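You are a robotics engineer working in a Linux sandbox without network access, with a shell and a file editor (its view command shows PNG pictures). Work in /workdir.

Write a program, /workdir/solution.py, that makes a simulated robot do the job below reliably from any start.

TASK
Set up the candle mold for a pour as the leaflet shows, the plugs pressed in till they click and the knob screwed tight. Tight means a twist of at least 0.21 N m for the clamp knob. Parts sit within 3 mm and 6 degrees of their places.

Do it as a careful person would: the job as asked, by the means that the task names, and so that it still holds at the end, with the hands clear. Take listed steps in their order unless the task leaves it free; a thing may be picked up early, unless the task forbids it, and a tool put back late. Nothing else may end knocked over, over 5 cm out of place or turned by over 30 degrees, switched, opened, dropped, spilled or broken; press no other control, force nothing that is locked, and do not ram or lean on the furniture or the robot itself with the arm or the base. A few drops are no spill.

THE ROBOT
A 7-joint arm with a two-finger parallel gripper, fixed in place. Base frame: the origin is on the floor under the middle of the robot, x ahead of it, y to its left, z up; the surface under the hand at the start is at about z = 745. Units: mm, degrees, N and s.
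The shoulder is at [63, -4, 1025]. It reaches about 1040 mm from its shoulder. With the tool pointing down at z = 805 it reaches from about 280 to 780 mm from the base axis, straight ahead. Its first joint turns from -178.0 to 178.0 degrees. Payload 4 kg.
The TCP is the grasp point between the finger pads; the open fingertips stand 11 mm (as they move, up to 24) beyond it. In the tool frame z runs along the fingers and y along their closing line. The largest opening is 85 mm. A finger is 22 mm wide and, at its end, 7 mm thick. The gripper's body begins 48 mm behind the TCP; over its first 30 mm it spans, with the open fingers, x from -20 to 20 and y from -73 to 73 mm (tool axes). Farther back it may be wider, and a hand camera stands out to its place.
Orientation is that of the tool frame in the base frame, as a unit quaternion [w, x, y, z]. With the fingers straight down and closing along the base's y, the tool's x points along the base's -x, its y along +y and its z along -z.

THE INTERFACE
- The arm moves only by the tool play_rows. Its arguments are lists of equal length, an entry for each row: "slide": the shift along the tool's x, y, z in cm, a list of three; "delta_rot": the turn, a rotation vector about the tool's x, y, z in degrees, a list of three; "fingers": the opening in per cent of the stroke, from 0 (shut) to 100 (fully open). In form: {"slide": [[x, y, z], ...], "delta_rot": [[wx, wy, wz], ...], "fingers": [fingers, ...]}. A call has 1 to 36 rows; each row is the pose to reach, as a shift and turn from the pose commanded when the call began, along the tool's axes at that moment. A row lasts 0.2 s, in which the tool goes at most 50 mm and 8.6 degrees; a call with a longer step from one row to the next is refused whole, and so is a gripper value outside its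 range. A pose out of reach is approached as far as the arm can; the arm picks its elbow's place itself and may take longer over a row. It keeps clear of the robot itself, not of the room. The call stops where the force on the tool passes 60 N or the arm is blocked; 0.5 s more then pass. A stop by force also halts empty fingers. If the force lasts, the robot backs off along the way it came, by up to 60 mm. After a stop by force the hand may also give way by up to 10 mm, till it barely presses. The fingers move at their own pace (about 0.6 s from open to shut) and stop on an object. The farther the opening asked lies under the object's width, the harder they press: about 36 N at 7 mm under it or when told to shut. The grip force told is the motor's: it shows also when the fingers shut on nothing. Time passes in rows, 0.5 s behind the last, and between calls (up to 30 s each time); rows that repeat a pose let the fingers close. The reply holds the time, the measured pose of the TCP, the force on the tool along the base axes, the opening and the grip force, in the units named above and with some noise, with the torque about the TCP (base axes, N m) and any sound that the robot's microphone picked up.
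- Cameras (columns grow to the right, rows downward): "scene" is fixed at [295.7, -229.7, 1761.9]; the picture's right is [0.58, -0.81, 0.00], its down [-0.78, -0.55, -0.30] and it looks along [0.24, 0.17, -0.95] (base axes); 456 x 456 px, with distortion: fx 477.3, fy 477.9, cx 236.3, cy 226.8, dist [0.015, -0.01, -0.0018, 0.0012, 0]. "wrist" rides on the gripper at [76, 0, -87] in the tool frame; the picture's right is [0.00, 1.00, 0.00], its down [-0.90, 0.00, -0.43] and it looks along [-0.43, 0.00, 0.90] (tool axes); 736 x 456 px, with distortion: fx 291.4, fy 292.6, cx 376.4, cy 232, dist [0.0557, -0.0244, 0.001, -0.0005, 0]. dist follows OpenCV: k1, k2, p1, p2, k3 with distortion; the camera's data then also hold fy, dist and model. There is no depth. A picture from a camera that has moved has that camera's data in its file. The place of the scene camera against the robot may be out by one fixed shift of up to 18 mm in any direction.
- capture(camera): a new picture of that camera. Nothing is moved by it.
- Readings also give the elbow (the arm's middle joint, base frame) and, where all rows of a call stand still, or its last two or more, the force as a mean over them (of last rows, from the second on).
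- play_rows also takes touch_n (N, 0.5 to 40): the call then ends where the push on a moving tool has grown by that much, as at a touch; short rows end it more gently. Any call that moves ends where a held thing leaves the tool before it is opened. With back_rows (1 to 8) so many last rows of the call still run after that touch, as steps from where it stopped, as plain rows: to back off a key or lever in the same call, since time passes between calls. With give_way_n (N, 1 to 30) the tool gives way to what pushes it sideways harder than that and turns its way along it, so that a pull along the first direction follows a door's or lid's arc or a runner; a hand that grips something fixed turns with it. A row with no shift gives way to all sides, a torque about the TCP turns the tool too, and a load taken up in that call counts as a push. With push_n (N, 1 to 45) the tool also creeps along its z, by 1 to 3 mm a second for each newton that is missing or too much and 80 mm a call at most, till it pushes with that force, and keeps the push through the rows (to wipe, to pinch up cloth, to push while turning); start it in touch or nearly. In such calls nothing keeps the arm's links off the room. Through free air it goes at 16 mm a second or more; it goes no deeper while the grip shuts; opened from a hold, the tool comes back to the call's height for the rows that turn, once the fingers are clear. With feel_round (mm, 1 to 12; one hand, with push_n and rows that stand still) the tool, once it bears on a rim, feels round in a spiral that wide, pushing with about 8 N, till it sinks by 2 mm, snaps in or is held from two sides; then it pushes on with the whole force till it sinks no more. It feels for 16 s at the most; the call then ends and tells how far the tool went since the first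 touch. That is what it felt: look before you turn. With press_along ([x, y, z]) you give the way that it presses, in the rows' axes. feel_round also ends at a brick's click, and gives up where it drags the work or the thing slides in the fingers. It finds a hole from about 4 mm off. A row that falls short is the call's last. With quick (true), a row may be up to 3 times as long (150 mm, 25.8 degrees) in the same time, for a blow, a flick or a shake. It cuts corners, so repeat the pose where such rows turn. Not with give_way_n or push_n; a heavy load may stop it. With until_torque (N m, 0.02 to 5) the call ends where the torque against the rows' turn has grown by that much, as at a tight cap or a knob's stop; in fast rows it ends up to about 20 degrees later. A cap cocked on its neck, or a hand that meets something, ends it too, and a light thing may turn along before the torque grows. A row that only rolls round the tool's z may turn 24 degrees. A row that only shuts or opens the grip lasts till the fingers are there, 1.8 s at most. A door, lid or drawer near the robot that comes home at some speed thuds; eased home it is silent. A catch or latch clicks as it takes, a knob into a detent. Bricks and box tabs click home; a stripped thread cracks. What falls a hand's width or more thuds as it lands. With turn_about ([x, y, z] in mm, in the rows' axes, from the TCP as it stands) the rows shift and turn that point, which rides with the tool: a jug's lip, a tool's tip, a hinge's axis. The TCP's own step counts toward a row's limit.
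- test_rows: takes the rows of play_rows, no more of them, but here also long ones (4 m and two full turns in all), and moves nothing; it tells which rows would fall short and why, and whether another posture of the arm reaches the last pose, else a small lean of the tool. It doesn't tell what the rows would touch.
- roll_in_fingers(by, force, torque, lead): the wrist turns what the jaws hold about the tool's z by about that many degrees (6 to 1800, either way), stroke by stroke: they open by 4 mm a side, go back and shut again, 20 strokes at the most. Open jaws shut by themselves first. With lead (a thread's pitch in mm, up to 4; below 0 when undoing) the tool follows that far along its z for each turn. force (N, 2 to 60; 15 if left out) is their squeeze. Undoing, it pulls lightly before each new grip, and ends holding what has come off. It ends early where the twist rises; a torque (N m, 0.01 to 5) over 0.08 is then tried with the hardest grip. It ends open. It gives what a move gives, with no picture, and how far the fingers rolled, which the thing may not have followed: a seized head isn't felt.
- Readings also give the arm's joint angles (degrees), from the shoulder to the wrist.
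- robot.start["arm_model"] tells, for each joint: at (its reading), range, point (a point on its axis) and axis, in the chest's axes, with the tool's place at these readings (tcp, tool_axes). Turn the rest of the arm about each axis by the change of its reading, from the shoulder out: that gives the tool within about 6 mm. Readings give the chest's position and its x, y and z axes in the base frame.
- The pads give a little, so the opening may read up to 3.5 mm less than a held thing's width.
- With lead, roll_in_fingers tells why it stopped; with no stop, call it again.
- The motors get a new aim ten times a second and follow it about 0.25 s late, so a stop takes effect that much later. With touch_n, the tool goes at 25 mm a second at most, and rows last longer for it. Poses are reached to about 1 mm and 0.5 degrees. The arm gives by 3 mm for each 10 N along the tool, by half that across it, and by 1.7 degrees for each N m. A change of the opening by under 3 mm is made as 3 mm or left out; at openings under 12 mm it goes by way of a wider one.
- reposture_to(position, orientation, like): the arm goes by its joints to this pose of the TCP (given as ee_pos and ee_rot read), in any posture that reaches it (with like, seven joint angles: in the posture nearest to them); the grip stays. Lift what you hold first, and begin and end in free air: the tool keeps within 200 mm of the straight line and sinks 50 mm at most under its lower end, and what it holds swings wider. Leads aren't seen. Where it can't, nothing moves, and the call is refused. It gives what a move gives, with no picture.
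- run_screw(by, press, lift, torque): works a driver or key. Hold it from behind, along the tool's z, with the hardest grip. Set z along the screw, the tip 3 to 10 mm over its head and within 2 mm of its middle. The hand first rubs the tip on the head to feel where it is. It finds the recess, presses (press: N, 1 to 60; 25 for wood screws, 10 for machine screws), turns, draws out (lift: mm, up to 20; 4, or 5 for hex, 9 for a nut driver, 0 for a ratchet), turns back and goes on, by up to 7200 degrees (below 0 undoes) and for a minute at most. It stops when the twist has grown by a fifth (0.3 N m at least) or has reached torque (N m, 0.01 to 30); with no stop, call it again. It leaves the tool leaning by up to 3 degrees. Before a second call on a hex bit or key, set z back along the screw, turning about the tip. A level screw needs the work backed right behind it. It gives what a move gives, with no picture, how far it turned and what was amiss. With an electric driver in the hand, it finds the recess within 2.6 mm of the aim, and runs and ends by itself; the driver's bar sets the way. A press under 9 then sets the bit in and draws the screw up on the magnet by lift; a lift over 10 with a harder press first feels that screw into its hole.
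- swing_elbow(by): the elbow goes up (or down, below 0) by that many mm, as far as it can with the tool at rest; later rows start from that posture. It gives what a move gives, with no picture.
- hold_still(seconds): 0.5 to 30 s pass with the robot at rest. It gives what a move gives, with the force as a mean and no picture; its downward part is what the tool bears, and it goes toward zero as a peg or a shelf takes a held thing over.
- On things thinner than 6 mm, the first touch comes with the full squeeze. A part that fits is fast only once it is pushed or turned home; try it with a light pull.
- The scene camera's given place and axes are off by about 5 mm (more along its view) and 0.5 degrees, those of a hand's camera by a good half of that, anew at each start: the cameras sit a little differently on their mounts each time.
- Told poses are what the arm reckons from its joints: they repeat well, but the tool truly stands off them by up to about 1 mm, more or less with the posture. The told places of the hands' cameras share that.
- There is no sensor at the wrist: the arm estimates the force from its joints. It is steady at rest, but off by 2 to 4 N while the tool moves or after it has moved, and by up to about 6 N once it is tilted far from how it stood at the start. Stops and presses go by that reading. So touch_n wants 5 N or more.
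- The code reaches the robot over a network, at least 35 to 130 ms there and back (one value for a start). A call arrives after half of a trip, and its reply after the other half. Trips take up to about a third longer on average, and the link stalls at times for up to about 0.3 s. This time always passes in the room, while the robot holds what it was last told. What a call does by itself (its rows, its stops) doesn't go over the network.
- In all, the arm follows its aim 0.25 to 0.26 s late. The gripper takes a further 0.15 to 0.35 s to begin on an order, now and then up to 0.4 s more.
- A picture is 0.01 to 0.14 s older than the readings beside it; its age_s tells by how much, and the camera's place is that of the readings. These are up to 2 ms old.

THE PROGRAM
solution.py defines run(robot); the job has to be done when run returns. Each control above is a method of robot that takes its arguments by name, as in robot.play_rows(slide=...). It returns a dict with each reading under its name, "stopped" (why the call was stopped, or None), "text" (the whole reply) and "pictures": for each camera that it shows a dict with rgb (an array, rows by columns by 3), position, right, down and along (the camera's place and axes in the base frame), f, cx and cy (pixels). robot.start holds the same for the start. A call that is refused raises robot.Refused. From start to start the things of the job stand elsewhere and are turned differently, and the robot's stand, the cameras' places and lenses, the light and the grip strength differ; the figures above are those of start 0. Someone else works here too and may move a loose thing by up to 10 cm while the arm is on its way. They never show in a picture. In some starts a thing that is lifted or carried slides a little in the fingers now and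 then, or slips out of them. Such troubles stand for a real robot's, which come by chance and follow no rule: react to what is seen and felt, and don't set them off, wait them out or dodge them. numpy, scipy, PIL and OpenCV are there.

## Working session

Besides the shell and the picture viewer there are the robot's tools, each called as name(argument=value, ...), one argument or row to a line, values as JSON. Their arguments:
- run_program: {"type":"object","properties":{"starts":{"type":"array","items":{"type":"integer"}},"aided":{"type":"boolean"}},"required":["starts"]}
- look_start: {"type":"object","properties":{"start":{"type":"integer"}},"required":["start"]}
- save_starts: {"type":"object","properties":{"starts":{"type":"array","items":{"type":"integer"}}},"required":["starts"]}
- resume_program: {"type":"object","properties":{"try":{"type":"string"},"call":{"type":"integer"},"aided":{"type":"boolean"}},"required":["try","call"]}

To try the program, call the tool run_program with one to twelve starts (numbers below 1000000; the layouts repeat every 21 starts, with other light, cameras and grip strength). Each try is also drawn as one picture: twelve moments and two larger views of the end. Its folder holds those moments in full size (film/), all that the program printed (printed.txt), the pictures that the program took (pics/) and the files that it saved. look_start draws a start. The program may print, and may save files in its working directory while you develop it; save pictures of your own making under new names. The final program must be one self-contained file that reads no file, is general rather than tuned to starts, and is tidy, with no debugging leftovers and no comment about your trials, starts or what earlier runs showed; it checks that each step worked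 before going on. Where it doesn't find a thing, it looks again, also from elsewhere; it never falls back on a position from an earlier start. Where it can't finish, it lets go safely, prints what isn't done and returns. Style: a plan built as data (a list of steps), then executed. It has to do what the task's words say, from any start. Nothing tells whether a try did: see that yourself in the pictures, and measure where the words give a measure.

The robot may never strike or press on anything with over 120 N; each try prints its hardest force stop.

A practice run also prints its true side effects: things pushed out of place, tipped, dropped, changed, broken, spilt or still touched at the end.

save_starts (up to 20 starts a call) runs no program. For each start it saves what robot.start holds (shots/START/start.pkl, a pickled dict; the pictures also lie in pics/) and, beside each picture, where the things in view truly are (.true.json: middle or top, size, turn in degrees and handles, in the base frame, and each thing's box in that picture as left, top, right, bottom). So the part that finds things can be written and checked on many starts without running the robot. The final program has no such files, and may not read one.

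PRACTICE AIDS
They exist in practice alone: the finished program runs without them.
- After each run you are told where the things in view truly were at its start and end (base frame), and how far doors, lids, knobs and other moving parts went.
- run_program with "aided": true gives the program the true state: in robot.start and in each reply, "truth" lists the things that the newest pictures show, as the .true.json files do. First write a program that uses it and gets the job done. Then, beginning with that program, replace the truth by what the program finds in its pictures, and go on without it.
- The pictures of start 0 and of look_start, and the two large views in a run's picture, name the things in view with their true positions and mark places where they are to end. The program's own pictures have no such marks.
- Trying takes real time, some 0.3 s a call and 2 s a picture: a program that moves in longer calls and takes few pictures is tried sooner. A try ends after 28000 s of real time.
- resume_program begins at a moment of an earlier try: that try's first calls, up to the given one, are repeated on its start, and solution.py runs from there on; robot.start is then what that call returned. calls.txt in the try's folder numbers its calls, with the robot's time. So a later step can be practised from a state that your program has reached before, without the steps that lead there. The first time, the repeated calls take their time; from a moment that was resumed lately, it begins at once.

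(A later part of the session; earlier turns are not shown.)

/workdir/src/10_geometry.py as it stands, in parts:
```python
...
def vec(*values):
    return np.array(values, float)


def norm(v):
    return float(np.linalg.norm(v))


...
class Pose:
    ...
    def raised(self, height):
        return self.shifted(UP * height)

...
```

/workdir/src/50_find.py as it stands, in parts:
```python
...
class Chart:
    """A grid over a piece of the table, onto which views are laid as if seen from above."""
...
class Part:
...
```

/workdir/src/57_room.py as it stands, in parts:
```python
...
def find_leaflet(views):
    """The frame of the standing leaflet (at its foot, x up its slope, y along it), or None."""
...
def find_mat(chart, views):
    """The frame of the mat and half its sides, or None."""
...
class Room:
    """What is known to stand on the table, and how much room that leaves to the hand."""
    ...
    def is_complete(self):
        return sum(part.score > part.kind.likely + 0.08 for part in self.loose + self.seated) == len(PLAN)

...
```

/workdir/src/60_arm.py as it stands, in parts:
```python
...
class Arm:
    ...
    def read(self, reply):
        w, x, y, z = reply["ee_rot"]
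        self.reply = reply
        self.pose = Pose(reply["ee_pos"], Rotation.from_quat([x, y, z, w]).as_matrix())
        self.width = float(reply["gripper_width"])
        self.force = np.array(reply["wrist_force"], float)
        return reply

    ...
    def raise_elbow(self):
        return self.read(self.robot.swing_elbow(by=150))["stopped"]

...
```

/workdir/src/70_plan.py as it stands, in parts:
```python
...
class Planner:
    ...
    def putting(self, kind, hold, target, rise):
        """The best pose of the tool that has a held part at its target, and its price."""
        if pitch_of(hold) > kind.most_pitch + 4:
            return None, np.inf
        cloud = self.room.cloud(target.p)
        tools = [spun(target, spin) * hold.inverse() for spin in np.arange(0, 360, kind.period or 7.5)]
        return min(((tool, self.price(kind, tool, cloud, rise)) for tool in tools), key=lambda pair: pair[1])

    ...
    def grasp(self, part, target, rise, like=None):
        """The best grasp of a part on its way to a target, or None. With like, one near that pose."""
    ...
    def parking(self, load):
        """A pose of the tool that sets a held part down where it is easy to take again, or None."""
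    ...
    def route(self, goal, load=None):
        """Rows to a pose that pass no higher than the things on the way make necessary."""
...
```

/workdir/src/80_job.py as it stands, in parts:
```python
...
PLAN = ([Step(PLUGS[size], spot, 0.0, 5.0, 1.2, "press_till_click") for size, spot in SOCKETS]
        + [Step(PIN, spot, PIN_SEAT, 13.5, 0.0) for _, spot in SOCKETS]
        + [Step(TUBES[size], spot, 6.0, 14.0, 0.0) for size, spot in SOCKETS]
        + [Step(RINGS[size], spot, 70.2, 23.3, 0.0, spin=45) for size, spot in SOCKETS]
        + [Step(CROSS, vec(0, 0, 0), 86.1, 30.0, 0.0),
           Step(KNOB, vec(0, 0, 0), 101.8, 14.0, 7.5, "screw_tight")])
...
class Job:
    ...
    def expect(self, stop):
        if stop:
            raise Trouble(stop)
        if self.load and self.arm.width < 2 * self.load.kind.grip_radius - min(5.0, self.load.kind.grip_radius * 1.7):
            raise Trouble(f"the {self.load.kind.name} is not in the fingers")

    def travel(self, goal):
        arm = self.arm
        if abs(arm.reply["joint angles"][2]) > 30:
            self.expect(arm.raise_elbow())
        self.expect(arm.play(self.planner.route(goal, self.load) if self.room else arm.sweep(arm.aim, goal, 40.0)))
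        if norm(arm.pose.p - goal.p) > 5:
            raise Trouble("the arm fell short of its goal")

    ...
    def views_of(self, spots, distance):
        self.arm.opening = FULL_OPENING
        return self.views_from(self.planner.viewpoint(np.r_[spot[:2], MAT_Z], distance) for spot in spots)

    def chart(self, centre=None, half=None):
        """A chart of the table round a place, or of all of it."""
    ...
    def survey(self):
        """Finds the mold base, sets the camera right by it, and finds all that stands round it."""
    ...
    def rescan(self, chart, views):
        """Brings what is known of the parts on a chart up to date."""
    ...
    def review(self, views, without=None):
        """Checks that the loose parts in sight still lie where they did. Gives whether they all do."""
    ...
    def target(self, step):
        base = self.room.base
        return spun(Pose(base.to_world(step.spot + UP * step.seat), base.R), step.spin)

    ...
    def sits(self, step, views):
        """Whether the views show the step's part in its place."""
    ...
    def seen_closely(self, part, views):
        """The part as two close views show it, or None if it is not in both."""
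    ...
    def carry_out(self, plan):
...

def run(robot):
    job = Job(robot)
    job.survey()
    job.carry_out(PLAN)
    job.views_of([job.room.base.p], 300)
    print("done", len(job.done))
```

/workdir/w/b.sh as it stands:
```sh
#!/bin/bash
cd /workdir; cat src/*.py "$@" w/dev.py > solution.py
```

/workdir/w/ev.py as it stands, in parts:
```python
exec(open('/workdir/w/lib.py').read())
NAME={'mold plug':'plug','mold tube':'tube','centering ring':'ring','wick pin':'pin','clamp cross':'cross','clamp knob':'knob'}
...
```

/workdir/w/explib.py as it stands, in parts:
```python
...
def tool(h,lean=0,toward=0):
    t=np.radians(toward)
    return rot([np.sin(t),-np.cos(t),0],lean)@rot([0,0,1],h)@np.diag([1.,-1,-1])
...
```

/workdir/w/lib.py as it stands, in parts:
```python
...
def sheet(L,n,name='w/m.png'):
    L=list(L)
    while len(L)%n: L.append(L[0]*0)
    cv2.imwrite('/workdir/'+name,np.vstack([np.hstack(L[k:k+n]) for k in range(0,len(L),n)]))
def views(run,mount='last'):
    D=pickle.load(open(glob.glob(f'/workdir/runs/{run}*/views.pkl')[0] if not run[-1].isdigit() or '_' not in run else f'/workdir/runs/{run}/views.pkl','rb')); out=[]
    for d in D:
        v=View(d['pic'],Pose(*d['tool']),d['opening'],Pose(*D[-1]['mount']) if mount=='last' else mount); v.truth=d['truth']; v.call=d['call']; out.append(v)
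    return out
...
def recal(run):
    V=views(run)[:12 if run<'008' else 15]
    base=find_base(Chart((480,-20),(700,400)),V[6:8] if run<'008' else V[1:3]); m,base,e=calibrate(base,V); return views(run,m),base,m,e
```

```bash
cd /workdir && python - <<'E'
s=open('src/80_job.py').read()
s=s.replace("""            self.expect(arm.raise_elbow())
""","""            arm.raise_elbow()
""")
s=s[:s.index("def run(robot):")]+'''def run(robot):
    job = Job(robot)
    try:
        job.survey()
        job.carry_out(PLAN)
    except Trouble as trouble:
        print(f"Stopped: {trouble}")
    job.views_of([job.room.base.p], 300)
    print("done", len(job.done))
'''
open('src/80_job.py','w').write(s)
s=open('src/60_arm.py').read()
s=s.replace("""        return self.read(self.robot.swing_elbow(by=150))["stopped"]""","""        self.read(self.robot.swing_elbow(by=150))""")
open('src/60_arm.py','w').write(s)
E
cat > w/t1.py <<'E'
exec(open('/workdir/w/lib.py').read())
def log(*a): print(*a)
V,base=recal('009_start0')[:2]
st=pickle.load(open('/workdir/shots/0/start.pkl','rb'))
class R: start=st; n=0
job=Job(R); lo,hi=base.p+vec(-300,-520,0),base.p+vec(300,520,0)
job.room=job.planner.room=Room(base,find_mat(Chart(lo,hi),V[:15]),find_leaflet(V[:15]))
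t=time.time(); job.rescan(job.chart(),V[:15]); print(time.time()-t, job.room.is_complete())
t=time.time(); job.rescan(job.chart(),V[:15]); print(time.time()-t)
for n,step in enumerate(PLAN):
    t=time.time()
    vs=V[15+5*n:20+5*n]
    part=min([p for p in job.room.loose if p.kind is step.kind],key=lambda p:norm(p.middle-vs[1].tool.p))
    g=job.planner.grasp(part,job.target(step),step.clear)
    seen=job.seen_closely(part,vs[:2]); part.pose=seen.pose
    job.search=lambda *a:print('SEARCH')
    job.review(vs[:2],without=part)
    job.room.loose.remove(part)
    load=Part(step.kind,g.hold); job.arm.pose=job.arm.aim=g.tool.raised(25); job.arm.opening=2*step.kind.grip_radius
    pk=job.planner.parking(load); put,price=job.planner.putting(step.kind,g.hold,job.target(step),step.clear)
    rows=job.planner.route(put.raised(step.clear),load)
    p=Part(step.kind,job.target(step)); job.room.seated.append(p); job.done[step]=p
    print(step.kind.name,'pitch',g.pitch,round(g.cost,1),'park',pk and pk.p,'rows',len(rows),job.sits(step,vs[-1:]),round(time.time()-t,1))
    job.review(vs[-1:])
E
python w/t1.py
```

```text
rescan 18 0 pin [ 711. -213.  797.] t2 0.93; slim ring [ 545. -237.  762.] t0 0.92; wide ring [417.  22. 754.] t0 0.92; slim ring [704.  10. 762.] t0 0.90; pin [ 710. -133.  797.] t1 0.90; pin [710. -93. 798.] t2 0.89; wide ring [ 615. -164.  762.] t0 0.88; pin [ 710. -173.  796.] t1 0.87; cross [ 555. -342.  761.] t9 0.87; slim plug [404. -63. 755.] t0 0.80; slim tube [659. -83. 789.] t0 0.78; wide tube [645. 253. 789.] t0 0.78; slim plug [743. 152. 765.] t0 0.78; wide plug [615. 175. 765.] t0 0.77; wide tube [687. 403. 788.] t0 0.74; knob [ 693. -248.  763.] t0 0.73; wide plug [493. 326. 764.] t0 0.73; slim tube [585. 404. 788.] t0 0.72
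17.196162700653076 True
rescan 18 0 pin [ 711. -213.  796.] t2 0.93; slim ring [ 545. -237.  762.] t0 0.92; wide ring [417.  22. 754.] t0 0.92; slim ring [704.  10. 762.] t0 0.90; pin [ 710. -133.  797.] t1 0.90; pin [710. -93. 798.] t2 0.89; wide ring [ 615. -164.  762.] t0 0.88; pin [ 710. -173.  795.] t1 0.86; cross [ 555. -342.  761.] t9 0.87; slim plug [404. -63. 755.] t0 0.80; slim tube [659. -83. 789.] t0 0.78; wide tube [645. 253. 789.] t0 0.78; slim plug [743. 152. 765.] t0 0.78; wide plug [615. 175. 765.] t0 0.77; wide tube [687. 403. 788.] t0 0.74; knob [ 693. -248.  763.] t0 0.73; wide plug [493. 326. 764.] t0 0.73; slim tube [585. 404. 788.] t0 0.72
2.216996192932129
 seen [492.73 325.48 764.37] moved [-0.25 -0.41  0.38] tilt 0.0 [0.73, 0.74]
 sits wide plug 1 [ 0.1  -0.34  0.  ] 0.0 0.73
wide plug pitch 10 6.3 park [520.83 321.12 784.38] rows 15 True 1.0
 seen [615.   174.33 764.74] moved [-0.15 -0.25  0.08] tilt 0.0 [0.63, 0.82]
 sits wide plug 1 [ 0.39 -0.29  0.  ] 0.0 0.59
wide plug pitch -10 6.3 park [559.23 180.37 784.38] rows 19 True 1.0
 seen [743.28 151.44 764.8 ] moved [ 0.25 -0.35  0.27] tilt 0.0 [0.66, 0.81]
 sits slim plug 1 [ 0.48 -0.37  0.  ] 0.0 0.55
slim plug pitch -10 6.1 park [679.44 159.78 785.58] rows 15 True 1.0
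 seen [404.03 -62.98 755.66] moved [ 0.12 -0.27  0.71] tilt 0.0 [0.71, 0.78]
 sits slim plug 1 [0.63 0.17 0.  ] 0.0 0.65
slim plug pitch 10 7.7 park [401.15 -79.51 776.58] rows 15 True 1.1
 seen [711.01 -93.29 797.87] moved [ 0.94 -0.75  0.26] tilt 1.7 [0.84, 0.87]
 sits pin 1 [ 0.36 -0.71  0.  ] 0.0 0.73
pin pitch 0 0.8 park [ 379.01 -130.32  747.  ] rows 10 True 0.6
 seen [ 710.93 -133.09  797.64] moved [ 0.61 -0.46  0.4 ] tilt 1.6 [0.84, 0.85]
 sits pin 1 [-0.83 -0.22  0.  ] 0.0 0.88
pin pitch 0 0.7 park [ 379.01 -130.32  747.  ] rows 13 True 0.6
 seen [ 711.18 -173.24  797.69] moved [ 0.7  -0.51  2.39] tilt 1.8 [0.88, 0.89]
 sits pin 1 [ 0.23 -0.71  0.  ] 0.0 0.85
pin pitch 0 1.2 park [ 379.01 -130.32  747.  ] rows 20 True 0.5
 seen [ 711.45 -213.35  798.27] moved [ 0.72 -0.18  1.82] tilt 1.9 [0.84, 0.89]
 sits pin 1 [1.56 0.17 0.  ] 0.0 0.65
pin pitch 0 0.9 park [ 379.01 -130.32  747.  ] rows 14 True 0.5
 seen [645.3  253.43 789.21] moved [ 0.09 -0.01 -0.11] tilt 0.0 [0.8, 0.81]
 sits wide tube 1 [ 0.24 -0.65  0.  ] 0.0 0.86
wide tube pitch 0 2.9 park [640.07 240.68 817.35] rows 11 True 0.5
 seen [687.15 402.38 789.05] moved [ 0.17 -0.29  0.84] tilt 0.0 [0.72, 0.91]
 sits wide tube 1 [ 0.19 -0.63  0.  ] 0.0 0.86
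wide tube pitch -10 10.1 park [618.79 299.94 815.83] rows 20 True 0.6
 seen [585.05 403.27 789.06] moved [ 0.09 -0.33  0.66] tilt 0.0 [0.65, 0.86]
 sits slim tube 1 [ 0.35 -0.5   0.  ] 0.0 0.89
slim tube pitch 0 5.1 park [580.07 380.68 818.95] rows 16 True 0.8
 seen [659.8  -83.68 789.14] moved [ 0.62 -0.5   0.26] tilt 0.0 [0.81, 0.82]
 sits slim tube 1 [0.18 0.12 0.  ] 0.0 0.83
slim tube pitch 0 5.4 park [640.07 -79.32 818.95] rows 11 True 0.9
 seen [ 615.7 -164.7  762.2] moved [ 0.47 -0.26  0.2 ] tilt 0.0 [0.92, 0.93]
 sits wide ring 1 [-0.   0.2  0. ] 0.0 0.95
wide ring pitch 0 7.4 park [ 620.07 -159.32  782.1 ] rows 14 True 1.4
 seen [416.15  21.61 753.08] moved [-0.63 -0.3  -0.76] tilt 0.0 [0.91, 0.91]
 sits wide ring 1 [-0.1  -0.23  0.  ] 0.0 0.92
wide ring pitch 0 8.5 park [420.07  20.68 773.1 ] rows 12 True 1.4
 seen [ 545.74 -237.6   762.12] moved [ 0.34 -0.2   0.41] tilt 0.0 [0.92, 0.94]
 sits slim ring 1 [0.32 0.02 0.  ] 0.0 0.92
slim ring pitch 0 8.1 park [ 540.07 -199.32  783.78] rows 16 True 1.3
 seen [704.55   9.48 762.07] moved [ 0.25 -0.17  0.15] tilt 0.0 [0.95, 0.94]
 sits slim ring 1 [ 0.15 -0.42  0.  ] 0.0 0.91
slim ring pitch 0 9.5 park [700.07  20.68 783.78] rows 12 True 1.6
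 seen [ 555.53 -341.9   761.72] moved [ 0.13 -0.28  0.71] tilt 8.2 [0.88, 0.83]
 sits cross 1 [ 0.49 -0.51  0.  ] 0.0 0.67
cross pitch 0 7.7 park [ 560.07 -199.32  783.32] rows 21 True 1.2
 seen [ 693.49 -248.68  762.79] moved [ 0.09 -0.43  0.07] tilt 0.0 [0.77, 0.75]
 sits knob 1 [0.78 0.07 0.  ] 0.0 0.59
knob pitch 0 3.1 park [ 620.07 -199.32  783.3 ] rows 16 True 0.6
```

```bash
cd /workdir && w/b.sh
```

```text
(no output)
```

run_program(
  starts=[1,2,10,12,16,18],
)

```text
start 1: the program ran to its end; ended at 852 s after 388 calls; force stops 0; side effects: none; picture: runs/010_start1/film.png
truly, at the start (base frame, mm): wick pin middle [760.0, -44.0, 797.0], turned -90.0 degrees; wide mold tube middle [766.0, 229.0, 789.0], turned 1.0 degrees; wide centering ring middle [468.0, 44.0, 753.0], turned -108.0 degrees; wick pin middle [760.0, -84.0, 797.0], turned -90.0 degrees; slim mold tube middle [783.0, 71.0, 789.0], turned 123.0 degrees; slim centering ring middle [665.0, -45.0, 762.0], turned -90.0 degrees; wick pin middle [760.0, -124.0, 797.0], turned -90.0 degrees; slim mold tube middle [652.0, 412.0, 789.0], turned 35.0 degrees; slim centering ring middle [547.0, -257.0, 762.0], turned 75.0 degrees; wick pin middle [760.0, -164.0, 797.0], turned -90.0 degrees; wide mold tube middle [769.0, 457.0, 789.0], turned 83.0 degrees; wide centering ring middle [665.0, -115.0, 762.0], turned -90.0 degrees; clamp cross middle [638.0, -316.0, 759.0], turned -81.0 degrees; wide mold plug middle [541.0, 231.0, 764.0], turned -60.0 degrees; slim mold plug middle [581.0, 379.0, 764.0], turned -34.0 degrees; slim mold plug middle [624.0, 223.0, 764.0], turned -47.0 degrees
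truly, at the end (base frame, mm): wick pin middle [669.0, 129.0, 816.0], turned -68.0 degrees; wide mold tube middle [669.0, 129.0, 807.0], turned -126.0 degrees; wide centering ring middle [669.0, 128.0, 844.0], turned -90.0 degrees; wick pin middle [592.0, 52.0, 816.0], turned -74.0 degrees; slim mold tube middle [592.0, 129.0, 807.0], turned 122.0 degrees; slim centering ring middle [668.0, 51.0, 844.0], turned 1.0 degrees; wick pin middle [592.0, 129.0, 816.0], turned -75.0 degrees; slim mold tube middle [669.0, 52.0, 807.0], turned -25.0 degrees; slim centering ring middle [592.0, 129.0, 844.0], turned 90.0 degrees; wick pin middle [669.0, 52.0, 816.0], turned -89.0 degrees; wide mold tube middle [592.0, 51.0, 807.0], turned 121.0 degrees; wide centering ring middle [592.0, 52.0, 844.0], turned 0.0 degrees; clamp cross middle [631.0, 90.0, 860.0], turned 0.0 degrees; wide mold plug middle [669.0, 129.0, 776.0], turned -92.0 degrees; slim mold plug middle [669.0, 52.0, 776.0], turned -59.0 degrees; slim mold plug middle [592.0, 129.0, 776.0], turned -63.0 degrees
done 18

start 2: the program ran to its end; ended at 629 s after 326 calls; force stops 1, the hardest at 61 N; side effects: none; picture: runs/010_start2/film.png
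truly, at the start (base frame, mm): wick pin middle [760.0, 56.0, 797.0], turned -90.0 degrees; wide mold tube middle [739.0, 407.0, 789.0], turned -111.0 degrees; wide centering ring middle [479.0, 129.0, 753.0], turned 113.0 degrees; wick pin middle [760.0, 16.0, 797.0], turned -90.0 degrees; slim mold tube middle [717.0, -6.0, 789.0], turned 126.0 degrees; slim centering ring middle [611.0, 56.0, 762.0], turned 20.0 degrees; wick pin middle [760.0, -24.0, 797.0], turned -90.0 degrees; slim mold tube middle [476.0, 358.0, 763.0], turned -90.0 degrees; slim centering ring middle [430.0, 39.0, 753.0], turned 137.0 degrees; wick pin middle [760.0, -64.0, 797.0], turned -90.0 degrees; wide mold tube middle [717.0, 563.0, 789.0], turned 167.0 degrees; wide centering ring middle [763.0, 112.0, 762.0], turned -111.0 degrees; clamp cross middle [603.0, -144.0, 762.0], turned -1.0 degrees; wide mold plug middle [560.0, 511.0, 764.0], turned -148.0 degrees; slim mold plug middle [594.0, 353.0, 764.0], turned -35.0 degrees; slim mold plug middle [759.0, 226.0, 764.0], turned -138.0 degrees
truly, at the end (base frame, mm): wick pin middle [761.0, 57.0, 798.0], turned -90.0 degrees; wide mold tube middle [740.0, 408.0, 789.0], turned -111.0 degrees; wide centering ring middle [479.0, 129.0, 753.0], turned 113.0 degrees; wick pin middle [761.0, 17.0, 798.0], turned -90.0 degrees; slim mold tube middle [718.0, -5.0, 789.0], turned 126.0 degrees; slim centering ring middle [612.0, 57.0, 762.0], turned 20.0 degrees; wick pin middle [761.0, -23.0, 798.0], turned -90.0 degrees; slim mold tube middle [476.0, 358.0, 763.0], turned -90.0 degrees; slim centering ring middle [430.0, 39.0, 753.0], turned 137.0 degrees; wick pin middle [761.0, -63.0, 798.0], turned -90.0 degrees; wide mold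 tube middle [718.0, 564.0, 789.0], turned 167.0 degrees; wide centering ring middle [764.0, 113.0, 762.0], turned -111.0 degrees; clamp cross middle [604.0, -143.0, 762.0], turned -1.0 degrees; wide mold plug middle [490.0, 250.0, 755.0], turned 169.0 degrees; slim mold plug middle [595.0, 354.0, 764.0], turned -35.0 degrees; slim mold plug middle [760.0, 227.0, 764.0], turned -138.0 degrees
wide plug: the wide plug did not go home
wide plug: the arm fell short of its goal
done 0

start 10: the program ran to its end; ended at 292 s after 143 calls; force stops 0; side effects: none; picture: runs/010_start10/film.png
truly, at the start (base frame, mm): wick pin middle [710.0, 6.0, 797.0], turned -90.0 degrees; wide mold tube middle [700.0, 345.0, 789.0], turned -90.0 degrees; wide centering ring middle [411.0, 81.0, 753.0], turned 95.0 degrees; wick pin middle [710.0, -34.0, 797.0], turned -90.0 degrees; slim mold tube middle [663.0, 265.0, 789.0], turned 12.0 degrees; slim centering ring middle [726.0, 194.0, 762.0], turned 91.0 degrees; wick pin middle [710.0, -74.0, 797.0], turned -90.0 degrees; slim mold tube middle [396.0, 365.0, 780.0], turned 177.0 degrees; slim centering ring middle [486.0, -104.0, 762.0], turned -54.0 degrees; wick pin middle [710.0, -114.0, 797.0], turned -90.0 degrees; wide mold tube middle [811.0, 411.0, 768.0], turned 90.0 degrees; wide centering ring middle [654.0, -30.0, 762.0], turned -57.0 degrees; clamp cross middle [561.0, -202.0, 762.0], turned -17.0 degrees; wide mold plug middle [649.0, 457.0, 764.0], turned -68.0 degrees; slim mold plug middle [542.0, 441.0, 764.0], turned 153.0 degrees; slim mold plug middle [705.0, 97.0, 764.0], turned -26.0 degrees
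truly, at the end (base frame, mm): wick pin middle [711.0, 6.0, 797.0], turned -90.0 degrees; wide mold tube middle [700.0, 345.0, 789.0], turned -90.0 degrees; wide centering ring middle [411.0, 81.0, 753.0], turned 95.0 degrees; wick pin middle [710.0, -34.0, 797.0], turned -90.0 degrees; slim mold tube middle [663.0, 265.0, 789.0], turned 12.0 degrees; slim centering ring middle [726.0, 194.0, 762.0], turned 91.0 degrees; wick pin middle [711.0, -74.0, 797.0], turned -90.0 degrees; slim mold tube middle [396.0, 365.0, 780.0], turned 177.0 degrees; slim centering ring middle [486.0, -104.0, 762.0], turned -54.0 degrees; wick pin middle [711.0, -114.0, 797.0], turned -90.0 degrees; wide mold tube middle [811.0, 411.0, 768.0], turned 90.0 degrees; wide centering ring middle [654.0, -30.0, 762.0], turned -57.0 degrees; clamp cross middle [561.0, -202.0, 762.0], turned -17.0 degrees; wide mold plug middle [580.0, 340.0, 764.0], turned -68.0 degrees; slim mold plug middle [542.0, 441.0, 764.0], turned 152.0 degrees; slim mold plug middle [705.0, 97.0, 764.0], turned -26.0 degrees
wide plug: the wide plug did not go home
done 0

start 12: the program ran to its end; ended at 793 s after 383 calls; force stops 0; side effects: none; picture: runs/010_start12/film.png
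truly, at the start (base frame, mm): wick pin middle [710.0, -44.0, 797.0], turned -90.0 degrees; wide mold tube middle [620.0, 292.0, 789.0], turned -149.0 degrees; wide centering ring middle [459.0, 68.0, 753.0], turned 1.0 degrees; slim mold tube middle [745.0, 137.0, 789.0], turned -84.0 degrees; slim centering ring middle [615.0, -45.0, 762.0], turned -90.0 degrees; slim mold tube middle [574.0, 437.0, 789.0], turned 142.0 degrees; slim centering ring middle [437.0, -67.0, 753.0], turned -169.0 degrees; wick pin middle [710.0, -164.0, 797.0], turned -90.0 degrees; wide mold tube middle [776.0, 504.0, 768.0], turned 148.0 degrees; wide centering ring middle [615.0, -115.0, 762.0], turned -90.0 degrees; clamp cross middle [624.0, -324.0, 758.0], turned 92.0 degrees; wide mold plug middle [511.0, 214.0, 764.0], turned -170.0 degrees; slim mold plug middle [499.0, 293.0, 764.0], turned 133.0 degrees; slim mold plug middle [716.0, 49.0, 764.0], turned -160.0 degrees; wide mold plug middle [646.0, 216.0, 764.0], turned -100.0 degrees; clamp knob middle [759.0, -214.0, 763.0], turned 160.0 degrees
truly, at the end (base frame, mm): wick pin middle [711.0, -43.0, 797.0], turned -90.0 degrees; wide mold tube middle [621.0, 292.0, 789.0], turned -149.0 degrees; wide centering ring middle [459.0, 68.0, 753.0], turned 1.0 degrees; wick pin middle [711.0, -83.0, 797.0], turned -90.0 degrees; slim mold tube middle [746.0, 137.0, 789.0], turned -84.0 degrees; slim centering ring middle [609.0, -62.0, 762.0], turned -96.0 degrees; wick pin middle [711.0, -123.0, 797.0], turned -90.0 degrees; slim mold tube middle [575.0, 437.0, 789.0], turned 142.0 degrees; slim centering ring middle [437.0, -67.0, 753.0], turned -169.0 degrees; wick pin middle [711.0, -163.0, 797.0], turned -90.0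 degrees; wide mold tube middle [776.0, 505.0, 768.0], turned 148.0 degrees; wide centering ring middle [616.0, -115.0, 762.0], turned -90.0 degrees; clamp cross middle [624.0, -324.0, 758.0], turned 92.0 degrees; wide mold plug middle [692.0, 46.0, 776.0], turned 116.0 degrees; slim mold plug middle [627.0, 88.0, 776.0], turned 67.0 degrees; slim mold plug middle [543.0, 230.0, 764.0], turned -179.0 degrees
slim plug: the slim plug did not go home
wide plug: the arm fell short of its goal
wide plug: the arm fell short of its goal
wide plug: the arm fell short of its goal
wide plug: something is in the way of the fingers at the wide plug
wide plug: the arm fell short of its goal
wide plug: the arm fell short of its goal
done 0

start 16: the program ran to its end; ended at 488 s after 255 calls; force stops 0; side effects: none; picture: runs/010_start16/film.png
truly, at the start (base frame, mm): wick pin middle [710.0, 56.0, 797.0], turned -90.0 degrees; wide mold tube middle [720.0, 384.0, 789.0], turned -103.0 degrees; wide centering ring middle [540.0, 55.0, 762.0], turned -90.0 degrees; wick pin middle [710.0, 16.0, 797.0], turned -90.0 degrees; slim mold tube middle [714.0, 321.0, 789.0], turned -170.0 degrees; slim centering ring middle [663.0, 54.0, 762.0], turned -89.0 degrees; wick pin middle [710.0, -24.0, 797.0], turned -90.0 degrees; slim mold tube middle [549.0, 460.0, 789.0], turned 76.0 degrees; slim centering ring middle [450.0, 28.0, 753.0], turned -93.0 degrees; wick pin middle [710.0, -64.0, 797.0], turned -90.0 degrees; wide mold tube middle [660.0, 495.0, 789.0], turned 62.0 degrees; wide centering ring middle [574.0, -18.0, 762.0], turned -7.0 degrees; clamp cross middle [559.0, -201.0, 761.0], turned 76.0 degrees; wide mold plug middle [428.0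, 195.0, 755.0], turned 55.0 degrees; slim mold plug middle [479.0, 425.0, 762.0], turned -58.0 degrees; slim mold plug middle [630.0, 318.0, 764.0], turned 29.0 degrees
truly, at the end (base frame, mm): wick pin middle [710.0, 56.0, 797.0], turned -90.0 degrees; wide mold tube middle [720.0, 384.0, 789.0], turned -103.0 degrees; wide centering ring middle [540.0, 55.0, 762.0], turned -90.0 degrees; wick pin middle [710.0, 16.0, 797.0], turned -90.0 degrees; slim mold tube middle [714.0, 321.0, 789.0], turned -170.0 degrees; slim centering ring middle [663.0, 54.0, 762.0], turned -89.0 degrees; wick pin middle [711.0, -24.0, 797.0], turned -90.0 degrees; slim mold tube middle [549.0, 460.0, 789.0], turned 76.0 degrees; slim centering ring middle [450.0, 28.0, 753.0], turned -93.0 degrees; wick pin middle [711.0, -64.0, 797.0], turned -90.0 degrees; wide mold tube middle [660.0, 495.0, 789.0], turned 62.0 degrees; wide centering ring middle [574.0, -18.0, 762.0], turned -7.0 degrees; clamp cross middle [559.0, -201.0, 761.0], turned 76.0 degrees; wide mold plug middle [619.0, 229.0, 776.0], turned 16.0 degrees; slim mold plug middle [479.0, 425.0, 762.0], turned -57.0 degrees; slim mold plug middle [630.0, 318.0, 764.0], turned 29.0 degrees
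wide plug: the wide plug did not go home
wide plug: no wide plug was found that the hand can take
wide plug: no wide plug was found that the hand can take
wide plug: no wide plug was found that the hand can take
wide plug: no wide plug was found that the hand can take
wide plug: no wide plug was found that the hand can take
wide plug: no wide plug was found that the hand can take
done 1

start 18: the program ran to its end; ended at 798 s after 377 calls; force stops 0; side effects: none; picture: runs/010_start18/film.png
truly, at the start (base frame, mm): wick pin middle [710.0, 6.0, 797.0], turned -90.0 degrees; wide mold tube middle [700.0, 345.0, 789.0], turned -90.0 degrees; wide centering ring middle [499.0, 15.0, 762.0], turned -158.0 degrees; wick pin middle [710.0, -34.0, 797.0], turned -90.0 degrees; slim mold tube middle [700.0, 270.0, 789.0], turned -90.0 degrees; slim centering ring middle [744.0, 123.0, 762.0], turned 116.0 degrees; wick pin middle [710.0, -74.0, 797.0], turned -90.0 degrees; slim mold tube middle [413.0, 242.0, 780.0], turned -57.0 degrees; slim centering ring middle [493.0, -58.0, 762.0], turned 160.0 degrees; wick pin middle [710.0, -114.0, 797.0], turned -90.0 degrees; wide mold tube middle [787.0, 438.0, 785.0], turned 37.0 degrees; wide centering ring middle [654.0, -13.0, 762.0], turned 26.0 degrees; clamp cross middle [517.0, -195.0, 762.0], turned -100.0 degrees; wide mold plug middle [502.0, 365.0, 764.0], turned -151.0 degrees; slim mold plug middle [526.0, 458.0, 764.0], turned 7.0 degrees; slim mold plug middle [615.0, 270.0, 764.0], turned -90.0 degrees
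truly, at the end (base frame, mm): wick pin middle [619.0, 179.0, 816.0], turned -75.0 degrees; wide mold tube middle [619.0, 178.0, 807.0], turned 115.0 degrees; wide centering ring middle [542.0, 102.0, 844.0], turned 180.0 degrees; wick pin middle [542.0, 102.0, 816.0], turned -75.0 degrees; slim mold tube middle [542.0, 179.0, 807.0], turned -104.0 degrees; slim centering ring middle [619.0, 102.0, 844.0], turned 89.0 degrees; wick pin middle [542.0, 179.0, 816.0], turned -90.0 degrees; slim mold tube middle [619.0, 101.0, 807.0], turned -110.0 degrees; slim centering ring middle [542.0, 179.0, 844.0], turned 179.0 degrees; wick pin middle [619.0, 101.0, 816.0], turned -90.0 degrees; wide mold tube middle [542.0, 102.0, 807.0], turned 52.0 degrees; wide centering ring middle [619.0, 178.0, 844.0], turned 0.0 degrees; clamp cross middle [580.0, 140.0, 860.0], turned -90.0 degrees; wide mold plug middle [619.0, 179.0, 776.0], turned 161.0 degrees; slim mold plug middle [542.0, 179.0, 776.0], turned -33.0 degrees; slim mold plug middle [619.0, 102.0, 776.0], turned -113.0 degrees
done 18
```

```bash
ls /workdir/runs | tail -8
```

```text
008_start0
009_start0
010_start1
010_start10
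010_start12
010_start16
010_start18
010_start2
```

```bash
cd /workdir && cat > w/lg.sh <<'E'
#!/bin/bash
# compact log view: lg.sh run [pattern-from] ; drops plain moves
f=/workdir/runs/$1/log.txt
sed -n "/${2:-^mount}/,\$p" $f | grep -v capture | sed -E 's/ J=\[[^]]*\]//; s/ M=\[[^]]*\]//; s/play_rows //; s/; the commanded pose now lies.*got//; s/the force on the tool changed by as much as was asked/touch/; s/mean force: \[[^]]*\]//' | grep -v -E '^  #[0-9]+ [0-9]+  t=.*g=[0-9.]+ *$' | grep -v swing_elbow | sed -E 's/^(rescan [0-9]+ [0-9]+).*/\1/' | cut -c1-${3:-220}
E
w/lg.sh 010_start10 | head -60
```

```text
mount [ 0.05  1.4  -7.46] [0.06 0.21 0.11] base [579.56 139.36 765.97] 44.91039964325914 0.1462489947332591
rescan 18 0
STEP wide plug [54.45  0.    0.  ] calls 33 time 53.0
take wide plug [593.98 352.36 764.38] pitch 10 cost 7.4
 seen [594.4  352.41 764.53] moved [0.42 0.05 0.16] tilt 0.0 [0.73, 0.79]
  #39 6 {'touch_n': 10} t=95.7 p=[596.7, 352.8, 784.3] F=[0.7, -2.2, 0.8] w=53.9 g=0.0 
 hold off [-1.5  -0.    0.04] width 36.0
 in hand [-3.5  -0.04  6.41] -10.8 0.33 0.39 0.47
 in hand [ 0.53 -0.   -0.98] 0.0 0.49 0.52 0.52
  #49 7 {'touch_n': 8} t=112.8 p=[620.2, 178.1, 800.5] F=[-0.2, -0.3, 0.6] w=36.0 g=26.5 stopped in row 7: touch
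 touched at [ 0.22  0.35 -2.17]
  #50 12 {'push_n': 45.0} t=115.8 p=[622.3, 178.5, 797.4] F=[-16.5, -5.8, 44.8] w=36.5 g=25.3 
 sits wide plug 1 [0.99 0.45 0.  ] 0.0 0.18
 sits wide plug 2 [5.46 1.19 3.18] 5.6 0.65
TROUBLE the wide plug did not go home
rescan 18 0
STEP wide plug [54.45  0.    0.  ] calls 69 time 141.5
take wide plug [649.2  456.27 764.6 ] pitch -10 cost 41.1
 seen [649.55 456.32 765.22] moved [0.35 0.04 0.62] tilt 0.0 [0.66, 0.79]
  #75 6 {'touch_n': 10} t=156.0 p=[649.8, 455.9, 785.5] F=[-0.2, 0.3, 1.3] w=54.5 g=0.0 
 hold off [-1.12 -0.    0.42] width 36.5
park wide plug [579.69 339.47 784.98]
  #79 10 {'touch_n': 6} t=163.9 p=[580.7, 339.5, 786.0] F=[-0.4, 0.1, 2.2] w=36.5 g=28.0 stopped in row 9: touch
STEP wide plug [54.45  0.    0.  ] calls 81 time 166.6
take wide plug [580.61 339.37 765.02] pitch 0 cost 35.1
 seen [580.98 339.49 764.85] moved [ 0.38  0.12 -0.17] tilt 0.0 [0.61, 0.77]
  #87 6 {'touch_n': 10} t=180.0 p=[581.3, 339.8, 783.9] F=[-1.2, -0.3, -0.1] w=54.5 g=0.1 
 hold off [-0.46 -0.    0.47] width 36.8
park wide plug [579.96 339.6  783.75]
  #91 10 {'touch_n': 6} t=187.9 p=[580.4, 339.7, 784.5] F=[-1.3, -0.9, 1.4] w=36.8 g=24.0 stopped in row 10: touch
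STEP wide plug [54.45  0.    0.  ] calls 93 time 190.6
take wide plug [580.   339.46 764.75] pitch 0 cost 35.1
 seen [580.08 339.45 765.34] moved [ 0.08 -0.02  0.6 ] tilt 0.0 [0.61, 0.75]
  #99 6 {'touch_n': 10} t=204.0 p=[579.8, 339.5, 784.4] F=[0.1, -0.3, 0.2] w=53.9 g=0.0 
 hold off [ 0.17 -0.   -0.03] width 36.5
park wide plug [579.36 339.25 783.26]
  #103 10 {'touch_n': 6} t=211.9 p=[579.5, 339.1, 784.5] F=[-0.8, -1.6, 0.3] w=36.5 g=25.9 stopped in row 10: touch
STEP wide plug [54.45  0.    0.  ] calls 105 time 214.8
take wide plug [579.69 339.24 765.24] pitch 0 cost 35.1
 seen [579.98 339.43 765.08] moved [ 0.29  0.19 -0.17] tilt 0.0 [0.59, 0.79]
  #111 6 {'touch_n': 10} t=228.9 p=[579.7, 340.0, 784.3] F=[-0.2, 0.3, -0.1] w=53.6 g=0.1 
 hold off [-0.16 -0.    0.24] width 36.5
park wide plug [579.65 339.42 783.52]
  #115 10 {'touch_n': 6} t=236.6 p=[579.5, 339.5, 784.6] F=[-1.0, -0.4, 0.1] w=36.5 g=26.7 stopped in row 10: touch
STEP wide plug [54.45  0.    0.  ] calls 117 time 239.3
take wide plug [579.41 339.44 765.08] pitch 0 cost 35.1
 seen [579.96 339.73 765.36] moved [0.55 0.29 0.28] tilt 0.0 [0.64, 0.77]
  #123 6 {'touch_n': 10} t=253.5 p=[580.1, 339.2, 784.8] F=[-0.5, 0.0, 1.0] w=53.6 g=0.2 
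 hold off [ 0.01 -0.    0.36] width 36.5
park wide plug [579.43 339.29 783.64]
  #127 10 {'touch_n': 6} t=261.3 p=[579.5, 339.4, 785.1] F=[-0.6, -0.5, 0.5] w=36.5 g=26.9 stopped in row 10: touch
STEP wide plug [54.45  0.    0.  ] calls 129 time 264.0
take wide plug [579.57 339.48 765.46] pitch 0 cost 35.1
 seen [579.55 339.42 765.29] moved [-0.02 -0.06 -0.16] tilt 0.0 [0.6, 0.77]
  #135 6 {'touch_n': 10} t=277.9 p=[579.4, 339.1, 784.2] F=[0.1, -0.1, 0.0] w=53.6 g=0.0 
 hold off [ 0.22 -0.    0.42] width 36.5
park wide plug [579.35 339.24 783.7 ]
  #139 10 {'touch_n': 6} t=285.7 p=[579.2, 339.1, 784.8] F=[-0.5, -0.4, -0.1] w=36.5 g=26.3 stopped in row 10: touch
cpu 67
```

```bash
cd /workdir && sed -n '/STEP/,$p' runs/010_start10/log.txt | sed -n 1,32p | cut -c1-200; echo; sed -n '/STEP/,$p' runs/009_start0/log.txt | sed -n 1,24p | cut -c1-170
```

```text
STEP wide plug [54.45  0.    0.  ] calls 33 time 53.0
take wide plug [593.98 352.36 764.38] pitch 10 cost 7.4
  #34 play_rows 25  t=88.8 p=[602.5, 356.7, 828.4] F=[-0.4, -1.5, 0.2] M=[0.27, -0.01, -0.05] w=53.9 g=0.1 J=[29, 70, -18, 29, 16, 92, 63] 
  #35 capture view 15
  #36 play_rows 11  t=91.8 p=[602.9, 356.5, 828.6] F=[-1.4, -0.8, -0.4] M=[0.09, -0.15, -0.02] w=53.9 g=0.0 J=[32, 69, -7, 30, 6, 92, -4] 
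  #37 capture view 16
 seen [594.4  352.41 764.53] moved [0.42 0.05 0.16] tilt 0.0 [0.73, 0.79]
  #38 play_rows 2  t=93.8 p=[601.1, 354.6, 812.6] F=[-0.5, 0.4, 1.3] M=[-0.02, -0.19, 0.07] w=53.9 g=0.0 J=[31, 69, -7, 32, 6, 89, -5] 
  #39 play_rows 6 {'touch_n': 10} t=95.7 p=[596.7, 352.8, 784.3] F=[0.7, -2.2, 0.8] M=[0.3, 0.17, -0.07] w=53.9 g=0.0 J=[31, 69, -7, 37, 6, 84, -5] 
  #40 play_rows 2  t=97.3 p=[596.7, 353.0, 784.7] F=[-0.7, -1.5, 1.3] M=[0.24, -0.07, -0.04] w=36.0 g=26.3 J=[31, 69, -7, 37, 6, 84, -5] mean force: [-0.08, -1.79, 1.06]
 hold off [-1.5  -0.    0.04] width 36.0
  #41 play_rows 3  t=98.6 p=[596.2, 352.4, 809.4] F=[-0.3, 0.5, -0.8] M=[0.02, -0.02, -0.15] w=36.0 g=26.5 J=[31, 68, -7, 36, 6, 87, -5] 
  #42 play_rows 13  t=102.0 p=[618.4, 179.7, 815.6] F=[-1.3, 0.6, 0.7] M=[0.02, -0.21, 0.06] w=36.0 g=26.9 J=[15, 53, -16, 69, 26, 64, 59] 
  #43 capture view 17
 in hand [-3.5  -0.04  6.41] -10.8 0.33 0.39 0.47
  #44 play_rows 18  t=107.0 p=[620.4, 177.5, 821.8] F=[-0.9, -0.6, -0.2] M=[0.04, -0.21, 0.01] w=36.0 g=26.3 J=[18, 49, 1, 74, -1, 56, -18] 
  #45 capture view 18
 in hand [ 0.53 -0.   -0.98] 0.0 0.49 0.52 0.52
  #46 play_rows 1  t=108.5 p=[620.9, 177.5, 811.7] F=[-1.1, -0.6, -0.4] M=[0.0, -0.12, -0.06] w=36.0 g=26.7 J=[18, 50, 1, 74, -1, 55, -18] 
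  #47 play_rows 1  t=109.4 p=[619.8, 177.1, 811.7] F=[-0.1, 0.3, 0.8] M=[0.01, 0.06, -0.12] w=36.0 g=26.4 J=[18, 50, 1, 74, -1, 55, -18] 
  #48 play_rows 1  t=110.5 p=[619.7, 177.9, 811.9] F=[-0.4, -0.8, -0.1] M=[0.15, -0.07, -0.08] w=36.0 g=26.2 J=[18, 50, 1, 74, -1, 55, -17] 
  #49 play_rows 7 {'touch_n': 8} t=112.8 p=[620.2, 178.1, 800.5] F=[-0.2, -0.3, 0.6] M=[0.04, -0.06, 0.06] w=36.0 g=26.5 J=[18, 51, 1, 74, -1, 54, -17] stopped in row 7: the force on the tool changed 
 touched at [ 0.22  0.35 -2.17]
  #50 play_rows 12 {'push_n': 45.0} t=115.8 p=[622.3, 178.5, 797.4] F=[-16.5, -5.8, 44.8] M=[-0.04, -0.2, 0.14] w=36.5 g=25.3 J=[18, 51, 1, 76, -1, 52, -17] mean force: [-12.73, -4.97, 34.58]
  #51 play_rows 3  t=117.1 p=[623.4, 178.6, 797.3] F=[-16.8, -7.4, 48.0] M=[0.26, -0.07, -0.04] w=36.5 g=25.0 J=[18, 51, 1, 76, -1, 51, -16] mean force: [-16.17, -5.75, 45.97]
  #52 play_rows 3  t=118.4 p=[624.7, 179.5, 797.6] F=[-14.1, -6.1, 47.7] M=[0.24, -0.19, 0.16] w=36.5 g=25.5 J=[18, 51, 1, 75, -1, 52, -17] mean force: [-15.76, -5.34, 46.39]
  #53 play_rows 3  t=119.7 p=[625.4, 180.1, 797.7] F=[-14.0, -6.4, 47.2] M=[0.88, -0.18, 0.19] w=36.5 g=26.4 J=[18, 51, 1, 75, -1, 52, -16] mean force: [-14.75, -4.91, 47.54]
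  #54 play_rows 3  t=120.9 p=[625.5, 180.1, 797.7] F=[-12.4, -5.3, 47.7] M=[0.44, -0.2, 0.25] w=36.8 g=26.1 J=[18, 51, 1, 76, -1, 51, -16] mean force: [-13.05, -4.4, 50.1]
  #55 play_rows 4  t=122.4 p=[625.9, 180.3, 798.0] F=[-1.9, -1.6, 19.0] M=[0.51, -0.15, -0.05] w=36.5 g=26.7 J=[18, 51, 1, 74, -1, 52, -17] 
  #56 play_rows 2  t=124.4 p=[625.8, 180.3, 798.2] F=[-1.3, -0.1, 0.2] M=[0.03, -0.17, -0.04] w=53.6 g=0.1 J=[18, 51, 1, 74, -1, 52, -17] mean force: [-1.27, -0.32, 0.32]
  #57 play_rows 3  t=125.7 p=[621.0, 178.8, 827.3] F=[-1.6, -0.3, -1.0] M=[-0.03, -0.21, -0.2] w=53.6 g=0.1 J=[18, 49, 1, 73, -1, 58, -17] 
  #58 capture view 19

STEP wide plug [54.45  0.    0.  ] calls 31
take wide plug [492.91 325.93 764.29] pitch 10 cost 6.3 True
  #32 play_rows 35  t=77.3 p=[501.3, 332.8, 832.2] F=[-1.7, 2.1, -0.2] M=[-0.25, -0.21, 0.15] w=54.0 g=0.0 J=[33, 52, -8, 67, 6, 72, -84] 
  #33 capture view 15
  #34 play_rows 14  t=80.7 p=[500.1, 331.3, 829.0] F=[-0.4, -0.3, -0.3] M=[0.13, -0.01, 0.06] w=54.0 g=0.0 J=[24, 55, -27, 67, 22, 73, -14] 
  #35 capture view 16
 seen [492.58 325.46 764.22] moved [-0.33 -0.47 -0.07] tilt 0.0 [0.8, 0.75]
  #36 play_rows 1  t=82.2 p=[498.0, 330.0, 819.1] F=[0.6, 2.5, 0.4] M=[-0.38, 0.07, 0.12] w=54.0 g=0.1 J=[24, 55, -27, 68, 22, 72, -15] 
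  #37 play_rows 8 {'touch_n': 10} t=84.3 p=[493.3, 326.5, 784.6] F=[-0.3, -0.1, -0.5] M=[-0.05, -0.08, 0.11] w=54.0 g=0.1 J=[24, 57, -26, 70, 22, 68, -16] 
  #38 play_rows 4  t=86.3 p=[493.3, 326.3, 785.0] F=[0.5, 1.7, 0.7] M=[-0.21, 0.01, 0.04] w=37.3 g=22.7 J=[24, 57, -26, 71, 22, 67, -16] mean force: [0.41, 1.4, 0.39]
 hold off [-0.3   0.26  0.45] width 37.3
  #39 play_rows 4  t=87.6 p=[493.0, 326.6, 809.7] F=[1.3, -0.4, -0.9] M=[0.1, 0.22, -0.07] w=37.3 g=22.0 J=[24, 55, -26, 70, 22, 69, -15] 
 put price 0.2
  #40 swing_elbow 0 {'by': 150} t=89.2 p=[493.6, 326.1, 809.7] F=[2.3, 0.7, -0.1] M=[-0.07, 0.34, -0.03] w=37.3 g=22.2 J=[33, 52, -8, 71, 6, 67, -5] out of reach, approac
  #41 play_rows 18  t=93.4 p=[619.5, 79.4, 817.6] F=[0.7, 1.9, -0.1] M=[-0.29, 0.18, 0.06] w=40.0 g=30.1 J=[7, 54, 1, 65, -3, 71, -10] 
  #42 capture view 17
 in hand [-1.03  0.11  0.8 ] [ 0.   -0.11  0.  ] 0.51 0.9
  #43 play_rows 2  t=94.4 p=[619.4, 79.1, 802.2] F=[-0.3, -0.3, -0.9] M=[0.12, 0.01, -0.05] w=40.5 g=32.7 J=[7, 55, 1, 65, -3, 69, -10] 
  #44 play_rows 1  t=95.2 p=[619.5, 79.4, 803.7] F=[0.2, -0.8, -1.0] M=[0.2, 0.09, -0.04] w=40.5 g=32.5 J=[7, 55, 1, 66, -3, 69, -10] 
  #45 play_rows 7 {'touch_n': 8} t=97.3 p=[619.7, 79.1, 798.0] F=[0.6, 1.0, 0.1] M=[-0.13, 0.32, 0.06] w=40.5 g=33.3 J=[7, 55, 1, 66, -3, 69, -10] stopped in row 7: the f
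 touched at [ 0.1  -0.01  1.16]
  #46 play_rows 12 {'push_n': 45, 'press_along': [0.16752228711309408, -0.002560407538898645, 0.9858649641982581]} t=100.2 p=[619.8, 79.0, 795.8] F=[-15.7, -1.9, 45.2] M=
 pressed to [ 0.2  -0.11 -1.04]
  #47 play_rows 3  t=101.4 p=[619.8, 79.0, 795.8] F=[-6.4, -0.1, 23.3] M=[-0.27, 0.0, -0.07] w=40.5 g=32.9 J=[7, 55, 1, 66, -3, 68, -10] 
```

```bash
cd /workdir && cat > w/v1.py <<'E'
exec(open('/workdir/w/lib.py').read())
V=views(sys.argv[1]); idx=[int(a) for a in sys.argv[2].split(',')]
L=[]
for i in idx:
    v=V[i]; im=np.clip(v.rgb[:,:,::-1]*1.2,0,255).astype(np.uint8)
    if len(sys.argv)>3:
        im=cv2.resize(im[150:420,226:526],None,fx=1.5,fy=1.5,interpolation=cv2.INTER_CUBIC)
    im=np.ascontiguousarray(im); cv2.putText(im,str(i),(5,20),0,0.7,(0,0,255),2); L.append(im)
sheet(L,3 if len(sys.argv)>3 else 2)
E
python w/v1.py 010_start10 16,17,18,19,20,21 z
```

```text
(no output)
```

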